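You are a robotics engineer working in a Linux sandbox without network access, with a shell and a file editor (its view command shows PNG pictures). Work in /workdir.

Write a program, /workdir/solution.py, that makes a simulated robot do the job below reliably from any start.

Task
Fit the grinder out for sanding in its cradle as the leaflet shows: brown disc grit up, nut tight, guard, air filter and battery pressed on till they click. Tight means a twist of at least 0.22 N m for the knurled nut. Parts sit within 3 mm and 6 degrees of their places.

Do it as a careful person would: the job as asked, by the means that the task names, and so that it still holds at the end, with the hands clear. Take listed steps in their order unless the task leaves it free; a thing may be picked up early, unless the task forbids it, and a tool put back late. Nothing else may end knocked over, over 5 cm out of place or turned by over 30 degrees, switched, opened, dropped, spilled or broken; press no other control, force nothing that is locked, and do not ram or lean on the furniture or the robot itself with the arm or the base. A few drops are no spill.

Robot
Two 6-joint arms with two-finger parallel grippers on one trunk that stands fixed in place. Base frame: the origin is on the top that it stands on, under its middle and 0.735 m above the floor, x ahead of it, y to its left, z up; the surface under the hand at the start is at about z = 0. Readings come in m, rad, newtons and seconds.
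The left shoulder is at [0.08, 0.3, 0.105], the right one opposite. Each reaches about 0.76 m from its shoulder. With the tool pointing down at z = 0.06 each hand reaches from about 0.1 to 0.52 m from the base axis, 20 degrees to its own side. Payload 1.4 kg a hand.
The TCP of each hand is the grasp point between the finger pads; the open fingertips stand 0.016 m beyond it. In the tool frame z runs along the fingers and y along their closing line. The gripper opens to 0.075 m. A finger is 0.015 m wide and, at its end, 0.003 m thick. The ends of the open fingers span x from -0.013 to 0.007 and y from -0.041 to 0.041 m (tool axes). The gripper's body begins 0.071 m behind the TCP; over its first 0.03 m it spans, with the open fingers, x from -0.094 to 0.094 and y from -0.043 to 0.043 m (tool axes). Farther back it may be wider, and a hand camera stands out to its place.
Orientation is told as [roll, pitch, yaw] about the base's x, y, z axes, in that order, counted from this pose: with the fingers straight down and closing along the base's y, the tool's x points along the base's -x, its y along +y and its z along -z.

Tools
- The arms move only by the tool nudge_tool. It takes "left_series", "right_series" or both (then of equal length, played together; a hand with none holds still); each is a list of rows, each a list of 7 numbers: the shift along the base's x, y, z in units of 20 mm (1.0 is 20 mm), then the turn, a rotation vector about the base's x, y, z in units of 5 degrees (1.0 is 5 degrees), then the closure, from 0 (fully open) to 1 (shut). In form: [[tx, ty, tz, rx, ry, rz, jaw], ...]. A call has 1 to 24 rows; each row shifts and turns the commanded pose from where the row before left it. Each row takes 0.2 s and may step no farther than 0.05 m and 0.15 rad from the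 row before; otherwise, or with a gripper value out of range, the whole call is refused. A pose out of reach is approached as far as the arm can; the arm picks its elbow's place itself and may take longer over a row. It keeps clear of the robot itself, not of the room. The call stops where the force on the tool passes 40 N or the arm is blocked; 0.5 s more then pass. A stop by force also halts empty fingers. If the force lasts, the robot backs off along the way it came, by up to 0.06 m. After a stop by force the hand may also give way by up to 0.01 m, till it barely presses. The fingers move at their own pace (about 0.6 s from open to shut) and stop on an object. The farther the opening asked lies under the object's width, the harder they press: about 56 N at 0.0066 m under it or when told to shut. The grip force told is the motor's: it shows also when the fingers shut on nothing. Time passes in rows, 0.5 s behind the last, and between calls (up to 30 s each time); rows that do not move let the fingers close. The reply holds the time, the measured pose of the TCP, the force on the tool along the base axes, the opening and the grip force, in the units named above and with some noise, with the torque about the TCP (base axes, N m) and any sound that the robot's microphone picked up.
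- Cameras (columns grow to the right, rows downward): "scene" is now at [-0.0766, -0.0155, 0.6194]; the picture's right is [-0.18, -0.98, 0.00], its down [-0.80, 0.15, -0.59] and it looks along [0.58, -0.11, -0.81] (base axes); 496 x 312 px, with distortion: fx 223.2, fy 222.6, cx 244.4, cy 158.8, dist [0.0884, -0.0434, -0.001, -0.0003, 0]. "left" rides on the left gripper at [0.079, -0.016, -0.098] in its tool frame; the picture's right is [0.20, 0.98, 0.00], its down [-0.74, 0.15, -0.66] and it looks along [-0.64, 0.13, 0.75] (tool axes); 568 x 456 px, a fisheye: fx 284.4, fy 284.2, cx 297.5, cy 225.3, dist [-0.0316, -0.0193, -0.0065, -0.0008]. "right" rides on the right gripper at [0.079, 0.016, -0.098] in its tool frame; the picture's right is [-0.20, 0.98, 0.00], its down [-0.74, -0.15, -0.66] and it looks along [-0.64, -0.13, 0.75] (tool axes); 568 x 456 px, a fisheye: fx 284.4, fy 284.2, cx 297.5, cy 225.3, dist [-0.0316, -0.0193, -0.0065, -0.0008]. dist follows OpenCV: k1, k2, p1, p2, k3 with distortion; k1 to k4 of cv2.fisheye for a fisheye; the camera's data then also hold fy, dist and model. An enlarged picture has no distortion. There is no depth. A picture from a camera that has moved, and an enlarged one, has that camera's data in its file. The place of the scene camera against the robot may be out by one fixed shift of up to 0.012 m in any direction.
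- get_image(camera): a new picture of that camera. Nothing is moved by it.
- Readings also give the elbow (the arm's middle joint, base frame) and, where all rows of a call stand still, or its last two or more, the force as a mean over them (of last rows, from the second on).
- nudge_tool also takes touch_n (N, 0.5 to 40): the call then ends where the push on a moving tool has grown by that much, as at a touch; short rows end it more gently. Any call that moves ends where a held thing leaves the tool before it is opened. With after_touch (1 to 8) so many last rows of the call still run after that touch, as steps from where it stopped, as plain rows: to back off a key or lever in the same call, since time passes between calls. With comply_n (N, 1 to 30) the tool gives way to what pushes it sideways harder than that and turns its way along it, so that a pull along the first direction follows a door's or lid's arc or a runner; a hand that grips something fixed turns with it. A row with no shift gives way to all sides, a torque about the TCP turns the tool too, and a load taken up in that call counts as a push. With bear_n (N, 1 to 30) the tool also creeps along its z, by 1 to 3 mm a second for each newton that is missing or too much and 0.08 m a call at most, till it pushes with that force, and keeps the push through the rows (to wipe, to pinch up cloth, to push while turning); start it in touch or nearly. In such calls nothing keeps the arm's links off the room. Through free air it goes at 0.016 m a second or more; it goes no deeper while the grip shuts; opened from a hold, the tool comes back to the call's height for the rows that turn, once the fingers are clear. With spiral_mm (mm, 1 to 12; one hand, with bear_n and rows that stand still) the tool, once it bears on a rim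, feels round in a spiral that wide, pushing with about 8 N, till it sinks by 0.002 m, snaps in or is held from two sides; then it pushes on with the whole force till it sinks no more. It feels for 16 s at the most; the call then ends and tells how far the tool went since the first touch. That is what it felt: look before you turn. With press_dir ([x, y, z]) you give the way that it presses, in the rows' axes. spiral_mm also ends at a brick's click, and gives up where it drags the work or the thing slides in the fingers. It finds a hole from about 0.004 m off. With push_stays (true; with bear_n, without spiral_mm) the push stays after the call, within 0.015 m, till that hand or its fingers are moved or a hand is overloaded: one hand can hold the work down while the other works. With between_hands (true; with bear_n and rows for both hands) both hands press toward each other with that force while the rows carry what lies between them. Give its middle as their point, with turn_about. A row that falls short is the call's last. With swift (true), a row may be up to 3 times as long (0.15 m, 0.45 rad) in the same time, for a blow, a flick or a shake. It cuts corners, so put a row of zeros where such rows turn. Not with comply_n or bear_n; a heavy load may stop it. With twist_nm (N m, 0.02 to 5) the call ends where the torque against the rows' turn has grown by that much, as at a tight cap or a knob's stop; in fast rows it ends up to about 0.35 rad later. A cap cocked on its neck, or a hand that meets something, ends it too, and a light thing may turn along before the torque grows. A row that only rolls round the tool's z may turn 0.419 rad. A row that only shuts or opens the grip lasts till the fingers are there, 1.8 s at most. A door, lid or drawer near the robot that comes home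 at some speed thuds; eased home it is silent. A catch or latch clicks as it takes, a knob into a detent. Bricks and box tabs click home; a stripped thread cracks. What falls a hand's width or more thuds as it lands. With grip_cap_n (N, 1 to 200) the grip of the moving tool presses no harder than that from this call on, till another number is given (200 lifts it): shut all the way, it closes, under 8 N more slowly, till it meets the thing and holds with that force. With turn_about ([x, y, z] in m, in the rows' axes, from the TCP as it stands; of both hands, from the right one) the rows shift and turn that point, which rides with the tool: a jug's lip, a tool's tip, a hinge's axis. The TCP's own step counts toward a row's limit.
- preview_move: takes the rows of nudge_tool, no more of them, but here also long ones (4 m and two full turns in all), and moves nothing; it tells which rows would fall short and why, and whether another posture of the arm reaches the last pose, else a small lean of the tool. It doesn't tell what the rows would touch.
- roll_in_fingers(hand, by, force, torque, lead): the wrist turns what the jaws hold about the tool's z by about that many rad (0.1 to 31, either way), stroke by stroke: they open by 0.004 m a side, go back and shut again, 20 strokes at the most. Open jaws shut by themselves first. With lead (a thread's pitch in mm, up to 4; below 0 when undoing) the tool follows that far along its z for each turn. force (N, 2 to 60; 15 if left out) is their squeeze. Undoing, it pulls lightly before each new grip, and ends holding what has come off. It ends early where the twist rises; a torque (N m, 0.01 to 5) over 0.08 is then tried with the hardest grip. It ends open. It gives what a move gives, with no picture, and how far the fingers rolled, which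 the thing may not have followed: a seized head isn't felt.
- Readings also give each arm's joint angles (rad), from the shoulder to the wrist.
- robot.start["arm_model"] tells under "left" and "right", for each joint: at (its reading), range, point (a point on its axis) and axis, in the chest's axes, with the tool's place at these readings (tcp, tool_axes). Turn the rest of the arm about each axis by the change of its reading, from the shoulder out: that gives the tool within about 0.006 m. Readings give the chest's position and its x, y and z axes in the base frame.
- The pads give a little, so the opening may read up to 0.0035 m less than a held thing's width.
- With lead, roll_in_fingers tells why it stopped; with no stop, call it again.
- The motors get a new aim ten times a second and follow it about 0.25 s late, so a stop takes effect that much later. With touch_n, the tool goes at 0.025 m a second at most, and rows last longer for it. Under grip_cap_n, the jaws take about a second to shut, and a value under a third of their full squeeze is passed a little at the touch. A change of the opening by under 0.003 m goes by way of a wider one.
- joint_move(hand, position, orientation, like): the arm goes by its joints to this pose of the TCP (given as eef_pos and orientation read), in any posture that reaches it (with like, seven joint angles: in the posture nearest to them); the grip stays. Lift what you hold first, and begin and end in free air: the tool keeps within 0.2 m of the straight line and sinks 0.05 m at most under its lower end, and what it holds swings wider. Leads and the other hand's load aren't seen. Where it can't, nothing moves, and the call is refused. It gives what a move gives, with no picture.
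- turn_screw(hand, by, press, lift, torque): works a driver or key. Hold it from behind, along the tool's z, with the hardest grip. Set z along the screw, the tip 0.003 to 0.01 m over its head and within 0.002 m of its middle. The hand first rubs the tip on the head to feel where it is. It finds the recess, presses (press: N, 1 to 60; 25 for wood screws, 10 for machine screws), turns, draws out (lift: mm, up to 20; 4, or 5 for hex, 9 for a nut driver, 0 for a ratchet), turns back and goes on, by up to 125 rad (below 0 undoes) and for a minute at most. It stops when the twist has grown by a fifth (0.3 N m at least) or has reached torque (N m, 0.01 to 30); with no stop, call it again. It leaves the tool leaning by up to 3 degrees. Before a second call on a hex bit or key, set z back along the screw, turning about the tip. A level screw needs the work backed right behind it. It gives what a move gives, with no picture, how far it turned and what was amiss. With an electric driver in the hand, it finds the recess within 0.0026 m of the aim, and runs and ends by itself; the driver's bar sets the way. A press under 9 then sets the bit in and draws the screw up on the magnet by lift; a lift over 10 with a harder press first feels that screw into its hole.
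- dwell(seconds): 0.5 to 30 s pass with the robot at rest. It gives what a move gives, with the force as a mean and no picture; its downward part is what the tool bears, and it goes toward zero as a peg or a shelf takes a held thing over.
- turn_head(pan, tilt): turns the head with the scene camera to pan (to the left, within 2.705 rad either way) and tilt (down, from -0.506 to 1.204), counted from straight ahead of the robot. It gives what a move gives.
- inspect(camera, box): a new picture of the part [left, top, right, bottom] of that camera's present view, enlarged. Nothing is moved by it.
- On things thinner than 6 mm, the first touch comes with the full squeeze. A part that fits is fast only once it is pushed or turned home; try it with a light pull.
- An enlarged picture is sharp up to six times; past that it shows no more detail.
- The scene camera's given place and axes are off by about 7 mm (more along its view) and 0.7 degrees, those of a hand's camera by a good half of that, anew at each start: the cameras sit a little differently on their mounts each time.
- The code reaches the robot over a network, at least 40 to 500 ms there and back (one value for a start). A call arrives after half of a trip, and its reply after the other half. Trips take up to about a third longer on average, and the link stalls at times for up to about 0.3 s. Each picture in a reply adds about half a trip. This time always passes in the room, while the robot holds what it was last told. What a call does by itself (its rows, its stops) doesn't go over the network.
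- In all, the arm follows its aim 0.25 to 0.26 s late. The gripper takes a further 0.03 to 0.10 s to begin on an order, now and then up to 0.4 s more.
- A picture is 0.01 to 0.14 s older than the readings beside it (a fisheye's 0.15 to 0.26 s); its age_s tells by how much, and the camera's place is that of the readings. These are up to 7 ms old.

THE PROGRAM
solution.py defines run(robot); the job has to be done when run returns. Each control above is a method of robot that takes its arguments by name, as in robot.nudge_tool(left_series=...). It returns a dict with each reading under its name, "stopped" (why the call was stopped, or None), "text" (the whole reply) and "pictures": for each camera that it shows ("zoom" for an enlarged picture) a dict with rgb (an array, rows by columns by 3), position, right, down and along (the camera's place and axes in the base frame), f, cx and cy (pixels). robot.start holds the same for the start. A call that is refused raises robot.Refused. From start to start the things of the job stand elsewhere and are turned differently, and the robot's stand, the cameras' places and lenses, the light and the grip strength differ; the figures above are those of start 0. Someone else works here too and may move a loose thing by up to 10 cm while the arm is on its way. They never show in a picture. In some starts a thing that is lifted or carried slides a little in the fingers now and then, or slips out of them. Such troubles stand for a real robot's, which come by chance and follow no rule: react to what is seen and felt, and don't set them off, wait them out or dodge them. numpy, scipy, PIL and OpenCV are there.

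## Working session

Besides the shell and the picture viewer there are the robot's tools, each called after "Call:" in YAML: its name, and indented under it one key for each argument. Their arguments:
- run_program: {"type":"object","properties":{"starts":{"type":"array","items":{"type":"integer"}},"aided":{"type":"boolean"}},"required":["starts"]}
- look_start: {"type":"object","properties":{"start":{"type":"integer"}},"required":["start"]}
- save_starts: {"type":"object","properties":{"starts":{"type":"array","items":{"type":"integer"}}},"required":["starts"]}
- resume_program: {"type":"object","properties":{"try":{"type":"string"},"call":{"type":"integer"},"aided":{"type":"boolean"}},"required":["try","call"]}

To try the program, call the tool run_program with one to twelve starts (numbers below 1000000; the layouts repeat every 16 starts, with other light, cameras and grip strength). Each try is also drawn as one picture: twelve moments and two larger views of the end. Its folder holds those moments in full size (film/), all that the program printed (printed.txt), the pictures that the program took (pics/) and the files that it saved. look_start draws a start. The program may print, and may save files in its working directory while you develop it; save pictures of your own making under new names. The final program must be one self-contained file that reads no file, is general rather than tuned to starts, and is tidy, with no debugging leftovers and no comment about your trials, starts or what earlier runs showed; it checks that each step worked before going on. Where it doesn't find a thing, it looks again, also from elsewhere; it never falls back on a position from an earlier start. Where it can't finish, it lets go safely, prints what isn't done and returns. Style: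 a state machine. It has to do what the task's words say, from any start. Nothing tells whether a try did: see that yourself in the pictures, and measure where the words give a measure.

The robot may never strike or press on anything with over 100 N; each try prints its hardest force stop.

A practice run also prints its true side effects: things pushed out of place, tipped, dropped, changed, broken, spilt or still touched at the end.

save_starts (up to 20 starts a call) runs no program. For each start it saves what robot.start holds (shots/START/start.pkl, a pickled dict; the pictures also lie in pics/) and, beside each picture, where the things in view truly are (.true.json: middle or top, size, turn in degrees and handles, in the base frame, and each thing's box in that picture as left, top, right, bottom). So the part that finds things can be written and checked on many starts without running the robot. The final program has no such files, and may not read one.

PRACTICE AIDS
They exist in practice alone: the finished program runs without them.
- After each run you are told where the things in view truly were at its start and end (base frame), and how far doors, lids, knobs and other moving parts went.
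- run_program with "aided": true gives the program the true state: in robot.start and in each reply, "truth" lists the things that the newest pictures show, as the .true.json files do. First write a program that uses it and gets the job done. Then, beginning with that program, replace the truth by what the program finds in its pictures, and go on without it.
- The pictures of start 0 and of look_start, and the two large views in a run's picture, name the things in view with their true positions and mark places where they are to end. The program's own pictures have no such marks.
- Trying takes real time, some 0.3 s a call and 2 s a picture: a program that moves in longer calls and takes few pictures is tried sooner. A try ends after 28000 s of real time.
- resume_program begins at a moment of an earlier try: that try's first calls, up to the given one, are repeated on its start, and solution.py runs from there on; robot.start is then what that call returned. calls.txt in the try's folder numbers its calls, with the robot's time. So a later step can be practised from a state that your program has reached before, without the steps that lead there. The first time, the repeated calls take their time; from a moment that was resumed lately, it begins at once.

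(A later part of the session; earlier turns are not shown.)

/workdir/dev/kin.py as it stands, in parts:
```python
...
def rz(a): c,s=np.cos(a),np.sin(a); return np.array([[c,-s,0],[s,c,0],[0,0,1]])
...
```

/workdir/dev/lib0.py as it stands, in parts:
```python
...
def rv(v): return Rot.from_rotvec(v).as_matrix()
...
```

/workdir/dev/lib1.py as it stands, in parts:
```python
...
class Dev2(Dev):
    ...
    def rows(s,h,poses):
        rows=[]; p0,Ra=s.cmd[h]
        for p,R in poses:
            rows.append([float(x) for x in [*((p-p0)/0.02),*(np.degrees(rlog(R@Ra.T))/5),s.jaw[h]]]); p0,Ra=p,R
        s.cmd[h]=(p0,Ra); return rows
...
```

View /tmp/a.png

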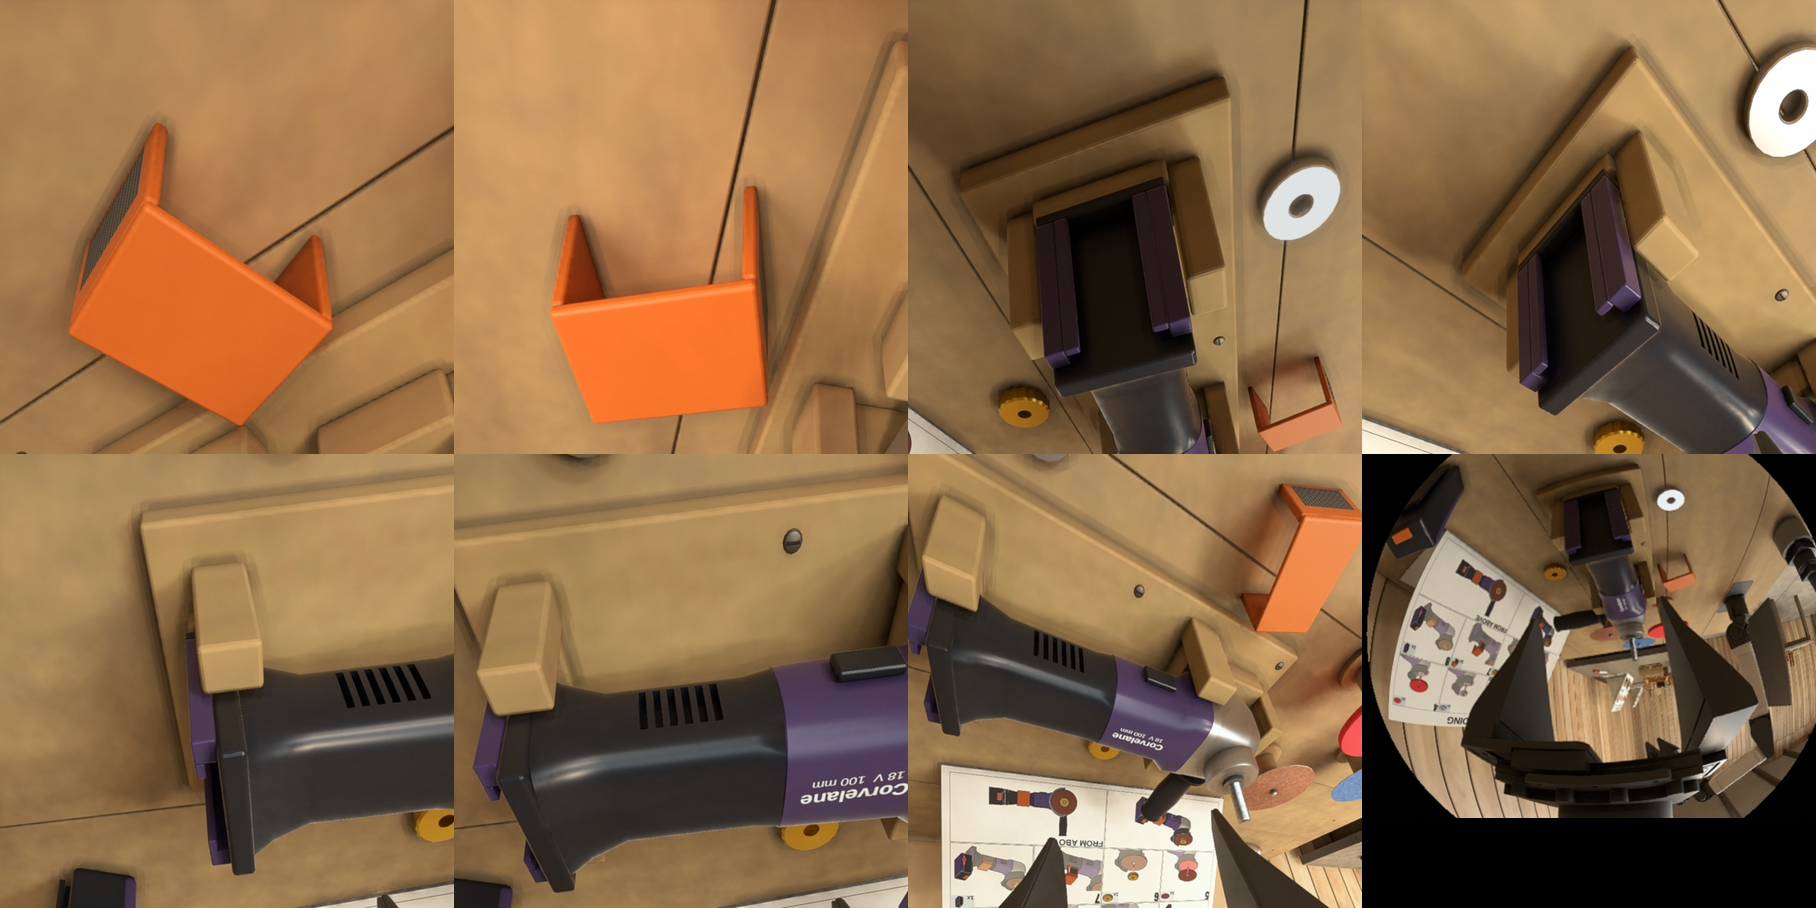

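View /tmp/b.png

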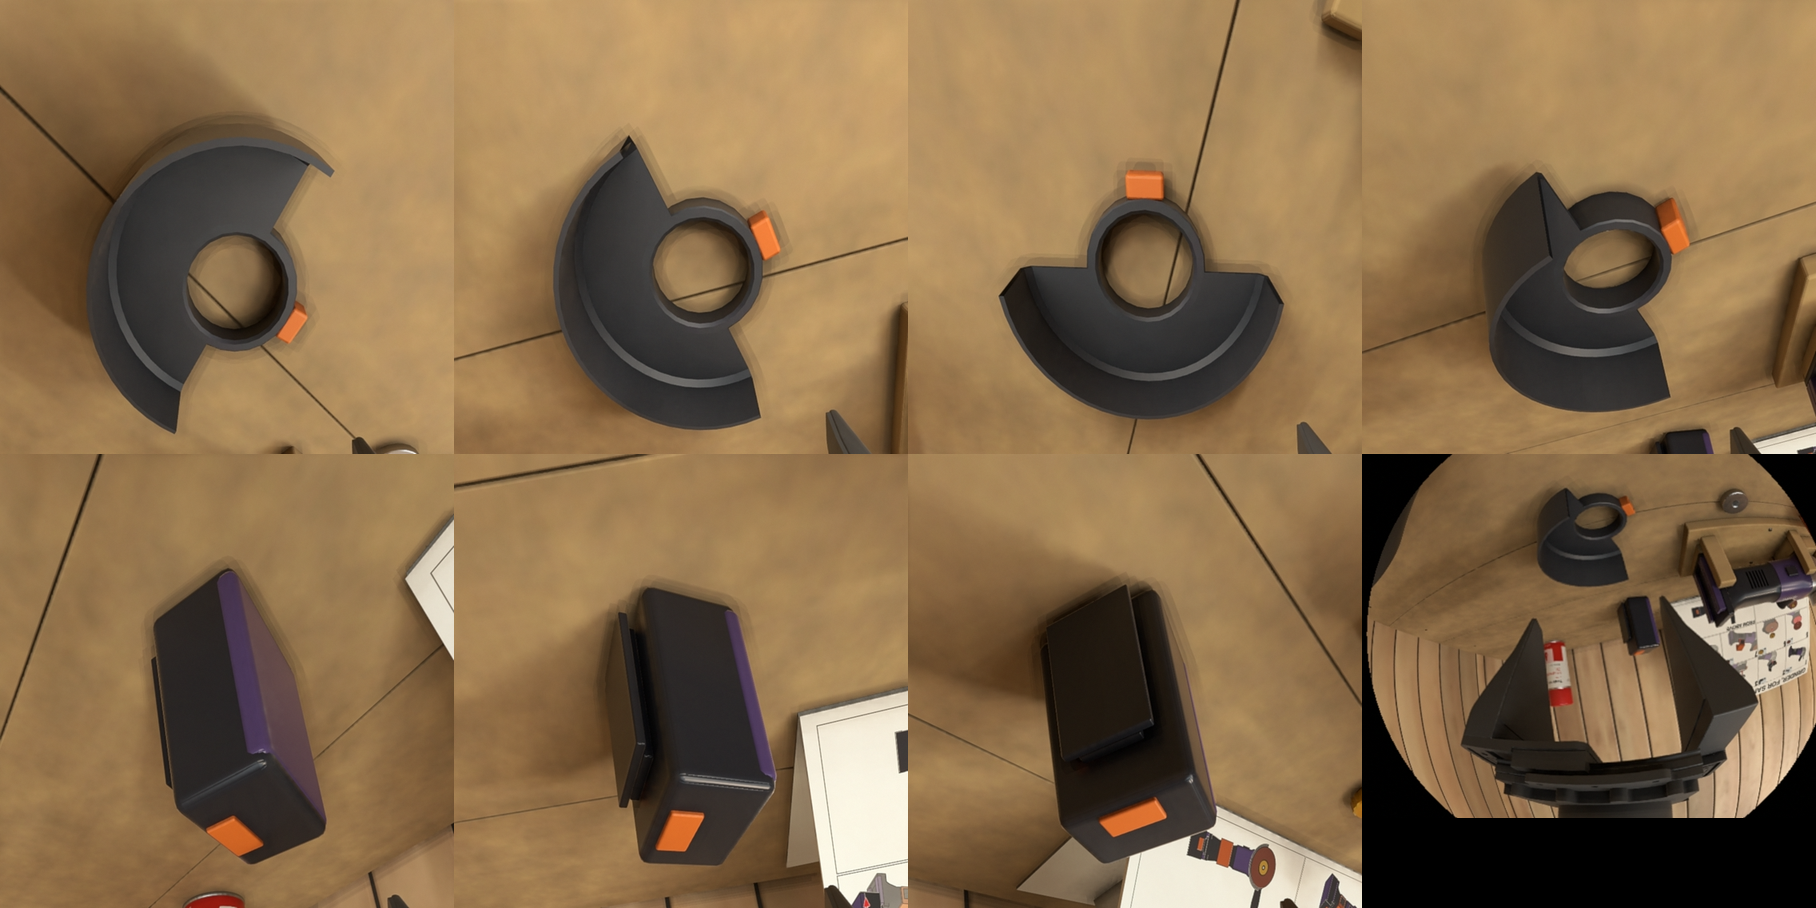

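```bash
cd /workdir; cat > dev/off.py <<'E'
exec(open('/workdir/dev/lib0.py').read());exec(open('/workdir/dev/kin.py').read());exec(open('/workdir/dev/lib1.py').read())
import glob
np.set_printoptions(precision=4,suppress=True,linewidth=170)
def load(run):
    f=glob.glob(f'/workdir/runs/{run:03d}_*/log.pkl')[0]
    return pickle.load(open(f,'rb'))
def pics(L):
    out=[];last=None
    for i,(n,k,d) in enumerate(L):
        if 'left_eef_pos' in d: last=d
        for c,p in d['pictures'].items():
            p=dict(p); p['cam']=k.get('camera',c); p['i']=i; p['state']=last; p['zoom']=c=='zoom'; p['truth']=d.get('truth'); out.append(p)
    return out
def ray(p,u,v): 
    d=p['along']+p['right']*(u-p['cx'])/p['f']+p['down']*(v-p['cy'])/p['f']; return d/np.linalg.norm(d)
def onplane(p,u,v,ax,val):
    d=ray(p,u,v); return p['position']+d*(val-p['position'][ax])/d[ax]
E
cat > /tmp/t.py <<'E'
exec(open('/workdir/dev/off.py').read())
P=[p for p in pics(load(4)) if p['zoom'] and p['cam']=='scene']
org=[(595,0),(1190,0),(0,374),(595,374),(1190,374),(0,748),(595,748)]
def bp(t,u,v,ax,val): 
    return onplane(P[t],(u-org[t][0])/1.2,(v-org[t][1])/1.2,ax,val)
print('pad hole',bp(6,849,893,2,0.078),'nut',bp(1,1386,87,2,0.014),'spindle top',bp(0,857,70,2,0.164))
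c=np.array([0.465,0.019,0.014])-bp(1,1386,87,2,0.014); c2=np.array([0.28,0.24,0.078])-bp(6,849,893,2,0.078)
print(c,c2)
for p in P: p['position']=p['position']+(c+c2)/2
S=bp(0,857,70,2,0.164);print('S',S)
def g(name,*a): X=bp(*a); print(name,np.array([S[1]-X[1],X[0]-S[0],X[2]]).round(4)*1000)
x=S[0]
g('neck top c',0,873,152,0,x); g('neck l',0,815,152,0,x); g('neck r',0,931,152,0,x); g('neck bot front',0,880,224,0,x-0.02)
g('collar l',0,853,152,0,x);g('collar r',0,893,152,0,x);g('spl',0,848,90,0,x);g('spr',0,872,90,0,x)
g('purple0 top',0,981,160,0,x);g('purple1 top',1,1495,130,0,x)
g('plate corner bot',4,1313,479,2,0);g('plate corner top',4,1313,462,2,0.012);g('screw0',4,1343,437,2,0.012);g('screw1',4,1712,436,2,0.012)
g('post1 bl',4,1540,438,2,0.012);g('post1 br',4,1602,437,2,0.012)
g('block bl',4,1383,406,2,0.012);g('block br',4,1494,405,2,0.012);g('end bl',4,1350,398,2,0.012);g('end br',4,1380,398,2,0.012)
g('post2 bl',2,249,735,2,0.012);g('post2 br',2,306,735,2,0.012)
for nm,t,u,v,xx in [('post1 tl',0,955,312,-0.048),('post1 tr',0,1023,312,-0.048),('post2 tl',2,265,636,-0.048),('post2 tr',2,326,636,-0.048),('end tl',0,757,279,-0.03),('end tr',0,799,279,-0.03),('block top',0,808,346,-0.025),
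  ('foot near top l',2,300,542,-0.031),('foot near top r',2,324,542,-0.031),('foot far top l',2,286,427,0.031),('foot far top r',2,309,427,0.031),('rail near',2,347,543,-0.028),('rail far',2,333,441,0.028),
  ('vent tl',2,100,579,-0.024),('vent tr',2,185,579,-0.024),('vent bl',2,98,618,-0.024),('vent br',2,180,618,-0.024),('switch tl',1,1375,231,-0.029),('switch br',1,1440,256,-0.029),('body far',2,130,474,0.018),('body near',2,130,625,-0.02)]: g(nm,t,u,v,0,x+xx)
g('post1 far',0,955,283,2,0.07);g('end far',0,773,167,2,0.08)
E
python3 /tmp/t.py
```

```text
pad hole [0.2883 0.2516 0.078 ] nut [0.475  0.0258 0.014 ] spindle top [0.3722 0.0987 0.164 ]
[-0.01   -0.0068 -0.    ] [-0.0083 -0.0116  0.    ]
S [0.363  0.0895 0.164 ]
neck top c [  0.5   0.  119.2]
neck l [-22.    0.  119.2]
neck r [ 23.1   0.  119.2]
neck bot front [  2.7 -20.   99.6]
collar l [ -7.2   0.  119.2]
collar r [  8.3   0.  119.2]
spl [ -4.7   0.  153.5]
spr [  4.3   0.  153.5]
purple0 top [ 42.2   0.  114.6]
purple1 top [118.6   0.  102.9]
plate corner bot [-62.1 -63.    0. ]
plate corner top [-60.  -62.3  12. ]
screw0 [-49.2 -50.1  12. ]
screw1 [103.  -49.5  12. ]
post1 bl [ 32.1 -50.5  12. ]
post1 br [ 57.6 -50.   12. ]
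block bl [-34.4 -34.6  12. ]
block br [ 11.9 -34.1  12. ]
end bl [-48.6 -30.6  12. ]
end br [-36.1 -30.6  12. ]
post2 bl [202.8 -45.3  12. ]
post2 br [225.6 -45.2  12. ]
post1 tl [ 32.  -48.   79.7]
post1 tr [ 58.6 -48.   79.7]
post2 tl [200.3 -48.   81.8]
post2 tr [222.7 -48.   81.8]
end tl [-48.  -30.   77.3]
end tr [-31.3 -30.   77.4]
block top [-36.2 -25.   24.3]
foot near top l [210.2 -31.  115.2]
foot near top r [218.7 -31.  115.2]
foot far top l [211.9  31.  108.6]
foot far top r [220.6  31.  108.6]
rail near [228. -28. 111.]
rail far [230.1  28.  104.1]
vent tl [140.5 -24.   85. ]
vent tr [172.2 -24.   85.1]
vent bl [141. -24.  61.]
vent br [172.4 -24.   61. ]
switch tl [ 72.8 -29.   77.6]
switch br [ 97.7 -29.   61.8]
body far [152.8  18.   96.4]
body near [154.  -20.   51.2]
post1 far [ 30.  -26.3  70. ]
end far [-48.   26.7  80. ]
```

```bash
cd /workdir; cat > dev/shape.py <<'E'
from scipy.spatial import ConvexHull
EX,EY,EZ=np.eye(3)
def unit(v):
    v=np.asarray(v,float); return v/(np.linalg.norm(v,axis=-1,keepdims=True)+1e-12)
EDGE,OUTLINE,MARK,ROUND=range(4)
COUNTS=None
def count(n):
    n=max(2,int(round(n)))
    if COUNTS is None: return n
    if COUNTS['k']>=len(COUNTS['n']): COUNTS['n'].append(n)
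    COUNTS['k']+=1
    return COUNTS['n'][COUNTS['k']-1]
class Shape:
    """Edge samples and convex solids of a thing, given in mm in its own frame."""
    def __init__(s,step=3.):
        s.step=step; s.rows=[]; s.solids=[]; s.colour=0; s.tag=0
    def add(s,P,T,n1,n2,r,kind):
        n=len(P); b=lambda a,k: np.broadcast_to(np.asarray(a,float),(n,k))
        s.rows.append(np.hstack([P*1e-3,b(unit(T),3),b(unit(n1),3),b(unit(n2),3),b(r*1e-3,1),b(kind,1),b(s.colour,1),b(s.tag,1)]))
    def line(s,A,B,n1,n2=None,r=0.,kind=EDGE):
        A,B=np.array(A,float),np.array(B,float); n=count(np.linalg.norm(B-A)/s.step)
        t=((np.arange(n)+0.5)/n)[:,None]
        s.add(A+t*(B-A),B-A,n1,n1 if n2 is None else n2,r,MARK if n2 is None else kind)
    def arc(s,R,z,n1,n2=None,r=0.,kind=EDGE,span=(0,360),at=(0,0,0),axes=np.eye(3),least=0):
        n=count(max(least,R*np.radians(span[1]-span[0])/s.step)); a=np.radians(span[0]+(np.arange(n)+0.5)/n*(span[1]-span[0]))
        ex,ey,ez=np.array(axes,float); e=np.outer(np.cos(a),ex)+np.outer(np.sin(a),ey)
        m=n1 if n2 is None else n2
        s.add(at+R*e+z*ez,np.cross(ez,e),n1[0]*e+n1[1]*ez,m[0]*e+m[1]*ez,r,MARK if n2 is None else kind)
    def rod(s,A,B,R,side=(0,0,0)):
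        A,B=np.array(A,float),np.array(B,float)
        for d in(B-A,A-B):
            n=count(np.linalg.norm(d)/s.step*1.5); t=((np.arange(n)+0.5)/n)[:,None]
            s.add(A+t*(B-A),d,side,side,R,ROUND)
    def solid(s,P): s.solids.append(np.array(P,float)*1e-3)
    def drum(s,R,z0,z1,R1=None):
        a=np.arange(16)*np.pi/8
        s.solid([[r*np.cos(t),r*np.sin(t),z] for t in a for r,z in((R,z0),(R if R1 is None else R1,z1))])
    def box(s,lo,hi,r=0.,kind=EDGE,edges=True,skip=()):
        lo,hi=np.minimum(lo,hi)*1.,np.maximum(lo,hi)*1.; B=np.array([lo+r,hi-r]); I=np.eye(3)
        for k in range(3 if edges else 0):
            i,j=(k+1)%3,(k+2)%3
            for a in(0,1):
                for b in(0,1):
                    if (i,a) in skip or (j,b) in skip: continue
                    A=B[0].copy(); A[i]=B[a,i]; A[j]=B[b,j]; C=A.copy(); C[k]=B[1,k]
                    s.line(A,C,I[i]*(2*a-1),I[j]*(2*b-1),r,kind)
        c=r*0.3
        s.solid([[x,y,z] for x in(lo[0]+c,hi[0]-c) for y in(lo[1]+c,hi[1]-c) for z in(lo[2]+c,hi[2]-c)])
    def done(s,solids=True):
        A=np.vstack(s.rows) if s.rows else np.zeros((0,16))
        s.P,s.T,s.n1,s.n2=A[:,0:3],A[:,3:6],A[:,6:9],A[:,9:12]; s.r=A[:,12]; s.kind,s.col,s.tags=A[:,13:16].astype(int).T
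        if solids and s.solids:
            E=[np.unique(ConvexHull(P).equations.round(6),axis=0) for P in s.solids]
            s.planes=np.vstack(E); s.first=np.cumsum([0]+[len(e) for e in E[:-1]])
        return s
    def contour(s,C,idx=slice(None)):
        """Points, outward normals, visibility and outline flags of the edges as seen from C."""
        P,T,n1,n2,kind,r=s.P[idx],s.T[idx],s.n1[idx],s.n2[idx],s.kind[idx],s.r[idx][:,None]
        v=unit(P-C); n=unit(np.cross(T,v)); a,b=(n1*v).sum(1),(n2*v).sum(1); m=unit(n1+n2)
        rnd=kind==ROUND; out=(a*b<0)&(kind!=MARK)|rnd
        flip=((n*m).sum(1)<0)&~rnd; n=np.where(flip[:,None],-n,n)
        n=np.where(rnd[:,None],unit(n-v*r/np.linalg.norm(P-C,axis=1)[:,None]),n)
        crease=(np.maximum(a,b)<-0.12)&((kind==EDGE)|(kind==MARK))
        ok=np.where(rnd,(n*m).sum(1)>=0,out|crease)&(np.abs((T*v).sum(1))<0.97)
        return P+r*np.where(out[:,None],n,m),n,ok,out
    def hides(s,C,X,slack=0.0015):
        """Which of the points X lie behind this thing as seen from C."""
        if not s.solids or not len(X): return np.zeros(len(X),bool)
        D=X-C; L=np.linalg.norm(D,axis=1); den=(D/L[:,None])@s.planes[:,:3].T
        den[np.abs(den)<1e-9]=1e-9; t=-(s.planes[:,:3]@C+s.planes[:,3])/den
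        t0=np.maximum.reduceat(np.where(den<0,t,-9),s.first,1); t1=np.minimum.reduceat(np.where(den>0,t,9),s.first,1)
        return ((t0<t1)&(t0<L[:,None]-slack)&(t1>0)).any(1)
def T4(p,R):
    T=np.eye(4); T[:3,:3]=R; T[:3,3]=p; return T
def app(T,X): return X@T[:3,:3].T+T[:3,3]
def inv(T): return T4(-T[:3,:3].T@T[:3,3],T[:3,:3].T)
def dT(x): return T4(x[:3],rv(x[3:6]))
def campose(p):
    U,_,V=np.linalg.svd(np.array([p['right'],p['down'],p['along']]).T); return T4(p['position'],U@V)
def proj(pic,X):
    x,y,z=X.T; f=pic['f']; m=pic.get('model')
    if m=='fisheye':
        r=np.hypot(x,y)+1e-12; t=np.minimum(np.arctan2(r,z),1.3); k=pic['dist']; d=t*(1+k[0]*t**2+k[1]*t**4+k[2]*t**6+k[3]*t**8); a,b=x/r*d,y/r*d
    else:
        z=np.maximum(z,1e-3); a,b=x/z,y/z
        if m=='radial':
            k=pic['dist']; r2=np.minimum(a*a+b*b,2.2); g=1+k[0]*r2+k[1]*r2*r2+k[4]*r2**3
            a,b=a*g+2*k[2]*a*b+k[3]*(r2+2*a*a),b*g+k[2]*(r2+2*b*b)+2*k[3]*a*b
    return np.stack([f*a+pic['cx'],pic.get('fy',f)*b+pic['cy']],1)
def visible(pic,shape,T,others=()):
    """T: shape frame to camera frame. Returns indices, pixels, pixel normals, outline flags."""
    C=inv(T)[:3,3]; X,n,ok,out=shape.contour(C); Xc=app(T,X); u=proj(pic,Xc); H,W=pic['rgb'].shape[:2]
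    ok&=(u[:,0]>3)&(u[:,0]<W-4)&(u[:,1]>3)&(u[:,1]<H-4)&(unit(Xc)[:,2]>0.47)
    i=np.flatnonzero(ok); Y=X[i]+n[i]*np.where(out[i],0.0004,0)[:,None]
    i=i[~shape.hides(C,Y,0.002)]
    for sh,To in others:
        Ti=inv(To); i=i[~sh.hides(Ti[:3,3],app(Ti,Xc[i]))]
    R=T[:3,:3]; t=unit(proj(pic,Xc[i]+shape.T[i]@R.T*1e-4)-u[i]); m=np.stack([-t[:,1],t[:,0]],1)
    m*=np.where(((proj(pic,Xc[i]+n[i]@R.T*1e-4)-u[i])*m).sum(1)<0,-1,1)[:,None]
    return i,u[i],m,out[i]
def profiles(img,u,m,L,wide=2):
    s=np.arange(-L,L+1,dtype=np.float32); t=np.stack([-m[:,1],m[:,0]],1); acc=0
    for w in range(-wide,wide+1):
        G=(u[:,None]+s[None,:,None]*m[:,None]+w*t[:,None]).astype(np.float32)
        acc=acc+cv2.remap(img,G[...,0],G[...,1],cv2.INTER_LINEAR,borderMode=cv2.BORDER_REPLICATE)
    return acc/(2*wide+1)
def candidates(pic,u,m,L,K=4):
    if 'img' not in pic: pic['img']=np.log(cv2.GaussianBlur(pic['rgb'].astype(np.float32),(0,0),0.8)+25)
    A=profiles(pic['img'],u,m,L+2); d=A[:,2:]-A[:,:-2]; c=d-d.mean(2,keepdims=True)
    g=np.sqrt((d*d).mean(2)+4*(c*c).mean(2))
    a,b,c=g[:,:-2],g[:,1:-1],g[:,2:]; peak=np.where((b>=a)&(b>c),b,0); k=np.argsort(-peak,1)[:,:K]; r=np.arange(len(u))[:,None]
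    off=k-L+0.5*(a-c)[r,k]/np.minimum((a-2*b+c)[r,k],-1e-9)
    w=peak[r,k]; w=w*w/(w*w+0.06**2)*np.sqrt(w/(w[:,:1]+1e-9))
    return np.clip(off,-L-1,L+1),w
E
cat > dev/models.py <<'E'
DIM=dict(sp_r=4.8,sp_top=164,sp_tr=4.0,col_r=8,col_z=122,neck_r=22,neck_z=119,neck_z0=100,neck_e=0.7,
 s0x=42,s0a=30,s0lo=28,s0hi=100,s0r=14,s1x=118,s1a=26,s1lo=42,s1hi=98,s1r=14,b_a=24,b_lo=44,b_hi=96,b_r=12,
 f_x0=210,f_x1=220,f_a=31,f_lo=28,f_hi=112,f_r=2,r_x1=230,r_xm=225,r_out=29,r_mid=21,r_in=15,r_lo=32,r_hi=106,
 v_x0=140,v_p=5.8,v_w=3,v_lo=60,v_hi=84,v_y=24,sw_x0=73,sw_x1=98,sw_y=30,sw_lo=62,sw_hi=77,h_r=13,h_z=66,h_x=0,h_end=134,
 pl_x0=-62,pl_x1=230,pl_a=62,pl_z=12,w_r=1.5,p1_x0=32,p1_x1=57,p1_out=49,p1_in=32,p1_z=78,p2_x0=201,p2_x1=224,p2_out=47,p2_in=32,p2_z=80,
 e_x0=-48,e_x1=-33,e_a=30,e_z=78,bl_x0=-34,bl_x1=12,bl_a=34,bl_z=28,sc_x0=-49.5,sc_x1=103,sc_y=50,sc_r=4,sc_z=12.5,
 g_ri=22.5,g_ro=27,g_h=18,g_R=59,g_Ri=56.5,g_z0=16,g_zf=18,g_top=54,g_span=88,g_lx0=27,g_lx1=36,g_la=9,g_lz0=3,g_lz1=17,g_ch=53,
 fl_r=19,fl_h=8,fl_hole=5.5,fl_e=0.5,nut_r=19.5,nut_h=14,nut_hole=5,nut_e=1,pad_r=50,pad_h=18,pad_rim=10,pad_hole=5.5,pad_hub=20,pad_e=0.7,d_r=50,d_hole=6,
 fi_a=21,fi_b=28.5,fi_h=44,fi_t=4,fi_tt=3,fi_e=1,
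 ba_x0=-18,ba_x1=26,ba_a=31,ba_h=98,ba_e=4,ba_px=20,t_x0=-26,t_x1=-22,t_a=20,t_lo=2,t_hi=72,t_s=14,bt_x0=-14,bt_x1=2,bt_a=12,bt_z=100)
from types import SimpleNamespace as NS
YZX=np.array([EY,EZ,EX])
def section(s,x,a,lo,hi,r):
    for sy in(-1,1):
        s.line((x,sy*a,lo+r),(x,sy*a,hi-r),sy*EY)
        s.arc(r,0,(1,0),span=(0,90) if sy>0 else (90,180),at=(x,sy*(a-r),hi-r),axes=YZX)
    s.line((x,r-a,hi),(x,a-r,hi),EZ)
def ring_pts(x,a,lo,hi,r):
    return [[x,sy*(a-r+r*np.cos(t)),z+sz*r*np.sin(t)] for sy in(-1,1) for z,sz in((lo+r,-1),(hi-r,1)) for t in np.arange(4)*np.pi/6]
def grinder(d):
    s=Shape()
    s.rod((0,0,d.col_z+3),(0,0,d.sp_top-2),d.sp_r); s.arc(d.sp_tr,d.sp_top,(0,1),least=12); s.drum(d.sp_r,d.neck_z,d.sp_top)
    s.arc(d.col_r,d.col_z,(0,1),(1,0)); s.arc(d.col_r,d.neck_z,(0,1),(1,0)); s.drum(d.col_r,d.neck_z,d.col_z)
    s.arc(d.neck_r-d.neck_e,d.neck_z-d.neck_e,(0,1),(1,0),d.neck_e); s.rod((0,0,d.neck_z0),(0,0,d.neck_z),d.neck_r); s.arc(d.neck_r,d.neck_z0,(0,1),(1,0)); s.drum(d.neck_r,d.neck_z0,d.neck_z)
    S0=(d.s0a,d.s0lo,d.s0hi,d.s0r); S1=(d.s1a,d.s1lo,d.s1hi,d.s1r); S2=(d.b_a,d.b_lo,d.b_hi,d.b_r)
    section(s,d.s0x,*S0); section(s,d.s1x,*S1)
    for x0,x1,(a,lo,hi,r) in((20,50,S0),(75,d.s1x,S1),(132,180,S2)):
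        for sy in(-1,1):
            for z,sz in((lo+r,-1),(hi-r,1)): s.line((x0,sy*(a-r),z),(x1,sy*(a-r),z),sy*EY,sz*EZ,r,OUTLINE)
    s.solid(ring_pts(-15,*S0)+ring_pts(52,*S0)+ring_pts(-31,12,45,85,8)); s.solid(ring_pts(52,*S0)+ring_pts(70,*S1))
    s.solid(ring_pts(70,*S1)+ring_pts(d.s1x+1,*S1)); s.solid(ring_pts(d.s1x,*S2)+ring_pts(190,*S2)); s.solid(ring_pts(188,*S2)+ring_pts(d.f_x0,d.f_a-2,d.f_lo+2,d.f_hi-2,6))
    s.box((d.f_x0,-d.f_a,d.f_lo),(d.f_x1,d.f_a,d.f_hi),d.f_r)
    for sy in(-1,1):
        s.box((d.f_x1,sy*d.r_mid,d.r_lo),(d.r_xm,sy*d.r_out,d.r_hi),0.5); s.box((d.r_xm,sy*d.r_in,d.r_lo),(d.r_x1,sy*d.r_out,d.r_hi),0.5)
        for k in range(6):
            for x in(0,d.v_w): s.line((d.v_x0+k*d.v_p+x,sy*d.v_y,d.v_lo),(d.v_x0+k*d.v_p+x,sy*d.v_y,d.v_hi),sy*EY)
    s.box((d.sw_x0,-d.sw_y,d.sw_lo),(d.sw_x1,-22,d.sw_hi),1.5)
    s.rod((d.h_x,70,d.h_z),(d.h_x,120,d.h_z),d.h_r)
    s.solid([[d.h_x+14*np.cos(t),y,d.h_z+14*np.sin(t)] for t in np.arange(8)*np.pi/4 for y in(30,d.h_end)])
    return s
def cradle(d):
    s=Shape(4.)
    s.box((d.pl_x0,-d.pl_a,0),(d.pl_x1,d.pl_a,d.pl_z),d.w_r)
    low=[(2,0)]
    for sy in(-1,1):
        s.box((d.p1_x0,sy*d.p1_in,d.pl_z),(d.p1_x1,sy*d.p1_out,d.p1_z),d.w_r,skip=low)
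        s.box((d.p2_x0,sy*d.p2_in,d.pl_z),(d.p2_x1,sy*d.p2_out,d.p2_z),d.w_r,skip=low)
        for x in(d.sc_x0,d.sc_x1): s.arc(d.sc_r,d.sc_z,(0,1),at=(x,sy*d.sc_y,0),least=12)
    s.box((d.e_x0,-d.e_a,d.pl_z),(d.e_x1,d.e_a,d.e_z),d.w_r,skip=low)
    s.box((d.bl_x0,-d.bl_a,d.pl_z),(d.bl_x1,d.bl_a,d.bl_z),d.w_r,skip=low)
    return s
def guard(d):
    s=Shape(); sp=(-d.g_span,d.g_span); rest=(d.g_span,360-d.g_span)
    s.arc(d.g_ri,d.g_h,(0,1),(-1,0)); s.arc(d.g_ri,0,(0,-1),(-1,0))
    s.arc(d.g_ro,d.g_h,(0,1),(1,0),span=rest); s.arc(d.g_ro,0,(0,-1),(1,0)); s.rod((0,0,1),(0,0,d.g_h-1),d.g_ro)
    s.arc(d.g_R,d.g_top,(0,1),(1,0),span=sp); s.arc(d.g_Ri,d.g_top,(0,1),(-1,0),span=sp); s.arc(d.g_R,d.g_z0,(0,-1),(1,0),span=sp)
    s.rod((0,0,d.g_z0+2),(0,0,d.g_top-1),d.g_R,EX)
    for sy in(-1,1):
        a=np.radians(d.g_span)*sy; e=np.array([np.cos(a),np.sin(a),0]); t=np.cross(EZ,e)*sy
        s.line(e*d.g_R+EZ*(d.g_z0+3),e*d.g_R+EZ*d.g_top,e,t); s.line(e*d.g_Ri+EZ*(d.g_zf+3),e*d.g_Ri+EZ*d.g_top,-e,t)
        s.line(e*d.g_ro+EZ*d.g_zf,e*d.g_ch+EZ*d.g_zf,EZ,t); s.line(e*d.g_ro+EZ*d.g_z0,e*d.g_ch+EZ*d.g_z0,-EZ,t)
    def sector(r0,r1,z0,z1,a0,a1,n):
        A=np.radians(np.linspace(a0,a1,n+1))
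        for a,b in zip(A,A[1:]): s.solid([[r*np.cos(t),r*np.sin(t),z] for r in(r0,r1) for t in(a,b) for z in(z0,z1)])
    sector(d.g_ri+0.3,d.g_ro,0,d.g_h,0,360,16); sector(d.g_ro-1,d.g_R,d.g_z0,d.g_zf,*sp,8); sector(d.g_Ri+0.3,d.g_R,d.g_z0,d.g_top,*sp,14)
    s.box((-d.g_lx1,-d.g_la,d.g_lz0),(-d.g_lx0,d.g_la,d.g_lz1),1.)
    return s
def washer(R,h,hole,e,rim=0,hub=None):
    s=Shape(min(3.,R/9))
    s.arc(R-e,h-e,(0,1),(1,0),e); s.arc(hole,h,(0,1),(-1,0),least=20)
    if h>2: s.arc(R-e,rim+e,(0,-1),(1,0),e); s.rod((0,0,rim+e),(0,0,h-e),R)
    s.drum(R,rim,h)
    if hub: s.drum(hub,0,rim)
    return s
def flange(d): return washer(d.fl_r,d.fl_h,d.fl_hole,d.fl_e)
def nut(d): return washer(d.nut_r,d.nut_h,d.nut_hole,d.nut_e)
def pad(d): return washer(d.pad_r,d.pad_h,d.pad_hole,d.pad_e,d.pad_rim,d.pad_hub)
def disc(d): return washer(d.d_r,1,d.d_hole,0)
def filt(d):
    s=Shape()
    s.box((-d.fi_a,-d.fi_b,d.fi_h-d.fi_tt),(d.fi_a,d.fi_b,d.fi_h),d.fi_e,skip=[])
    for sy in(-1,1): s.box((-d.fi_a,sy*(d.fi_b-d.fi_t),0),(d.fi_a,sy*d.fi_b,d.fi_h-d.fi_tt),d.fi_e,skip=[(2,1)])
    return s
def battery(d):
    s=Shape()
    s.box((d.ba_x0,-d.ba_a,0),(d.ba_x1,d.ba_a,d.ba_h),d.ba_e,OUTLINE)
    s.box((d.t_x0,-d.t_a,d.t_lo),(d.t_x1,d.t_a,d.t_hi),0.5); s.box((d.t_x1,-d.t_s,d.t_lo),(d.ba_x0,d.t_s,d.t_hi),0.5,OUTLINE)
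    s.box((d.bt_x0,-d.bt_a,d.ba_h-1),(d.bt_x1,d.bt_a,d.bt_z),0.6)
    for sy in(-1,1): s.line((d.ba_px,sy*d.ba_a,6),(d.ba_px,sy*d.ba_a,d.ba_h-8),sy*EY)
    return s
BUILD=dict(grinder=grinder,cradle=cradle,guard=guard,flange=flange,nut=nut,pad=pad,brown=disc,blue=disc,filter=filt,battery=battery)
E
cat > dev/ba.py <<'E'
exec(open('/workdir/dev/off.py').read());exec(open('/workdir/dev/shape.py').read());exec(open('/workdir/dev/models.py').read())
import json,os
TN={'guard':'black guard','flange':'steel flange','nut':'knurled nut','pad':'red backing pad','brown':'brown sanding disc','blue':'blue sanding disc','filter':'orange air filter','battery':'battery pack'}
def truthposes(truth,yg=None):
    T={t['name']:t for t in truth}; O={}
    if 'cordless grinder' in T: yg=T['cordless grinder']['centre'][1]
    if yg is not None: O['grinder']=T4([0.36,yg+0.096,0],rz(-np.pi/2)); O['cradle']=O['grinder'].copy()
    for k,n in TN.items():
        if n in T:
            t=T[n]; R=rz(np.radians(t['yaw'])); p=np.array([*t['centre'][:2],t['foot_top_z'][0]])
            if k=='guard': p-=R@[0.0115,0,0]
            O[k]=T4(p,R)
    return O
def draw(p,Tc,O,S,scale=1):
    im=cv2.resize(np.ascontiguousarray(p['rgb']),None,fx=scale,fy=scale,interpolation=cv2.INTER_CUBIC)
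    for k in O:
        i,u,m,out=visible(p,S[k],inv(Tc)@O[k],[(S[j],inv(Tc)@O[j]) for j in O if j!=k])
        for a,b,o in zip((u+0.5)*scale-0.5,m,out):
            t=np.array([-b[1],b[0]])*2
            cv2.line(im,tuple(((a-t)*16).astype(int)),tuple(((a+t)*16).astype(int)),(0,255,0) if o else (0,255,255),1,cv2.LINE_AA,4)
    return im
def sheet(ims,cols,out='/tmp/a.png',scale=1):
    h=max(i.shape[0] for i in ims);w=max(i.shape[1] for i in ims);r=(len(ims)+cols-1)//cols
    M=np.zeros((h*r,w*cols,3),np.uint8)
    for k,i in enumerate(ims): M[k//cols*h:k//cols*h+i.shape[0],k%cols*w:k%cols*w+i.shape[1]]=i
    if scale!=1: M=cv2.resize(M,None,fx=scale,fy=scale,interpolation=cv2.INTER_AREA)
    cv2.imwrite(out,M[...,::-1])
E
cat > /tmp/t.py <<'E'
exec(open('/workdir/dev/ba.py').read())
L=load(4);P=pics(L);O=truthposes(L[0][2]['truth']);S={k:BUILD[k](NS(**DIM)).done() for k in O}
Z=[p for p in P if p['zoom']]
ims=[]
for p in Z[:6]:
    T=campose(p); T[:3,3]+=[-0.011,-0.009,0]; ims.append(draw(p,T,O,S))
sheet(ims,3)
sheet([draw(p,campose(p),O,S) for p in [Z[k] for k in(8,10,13,14,16,18,19,24)]],4,'/tmp/b.png',0.8)
E
python3 /tmp/t.py
```

```text
(no output)
```

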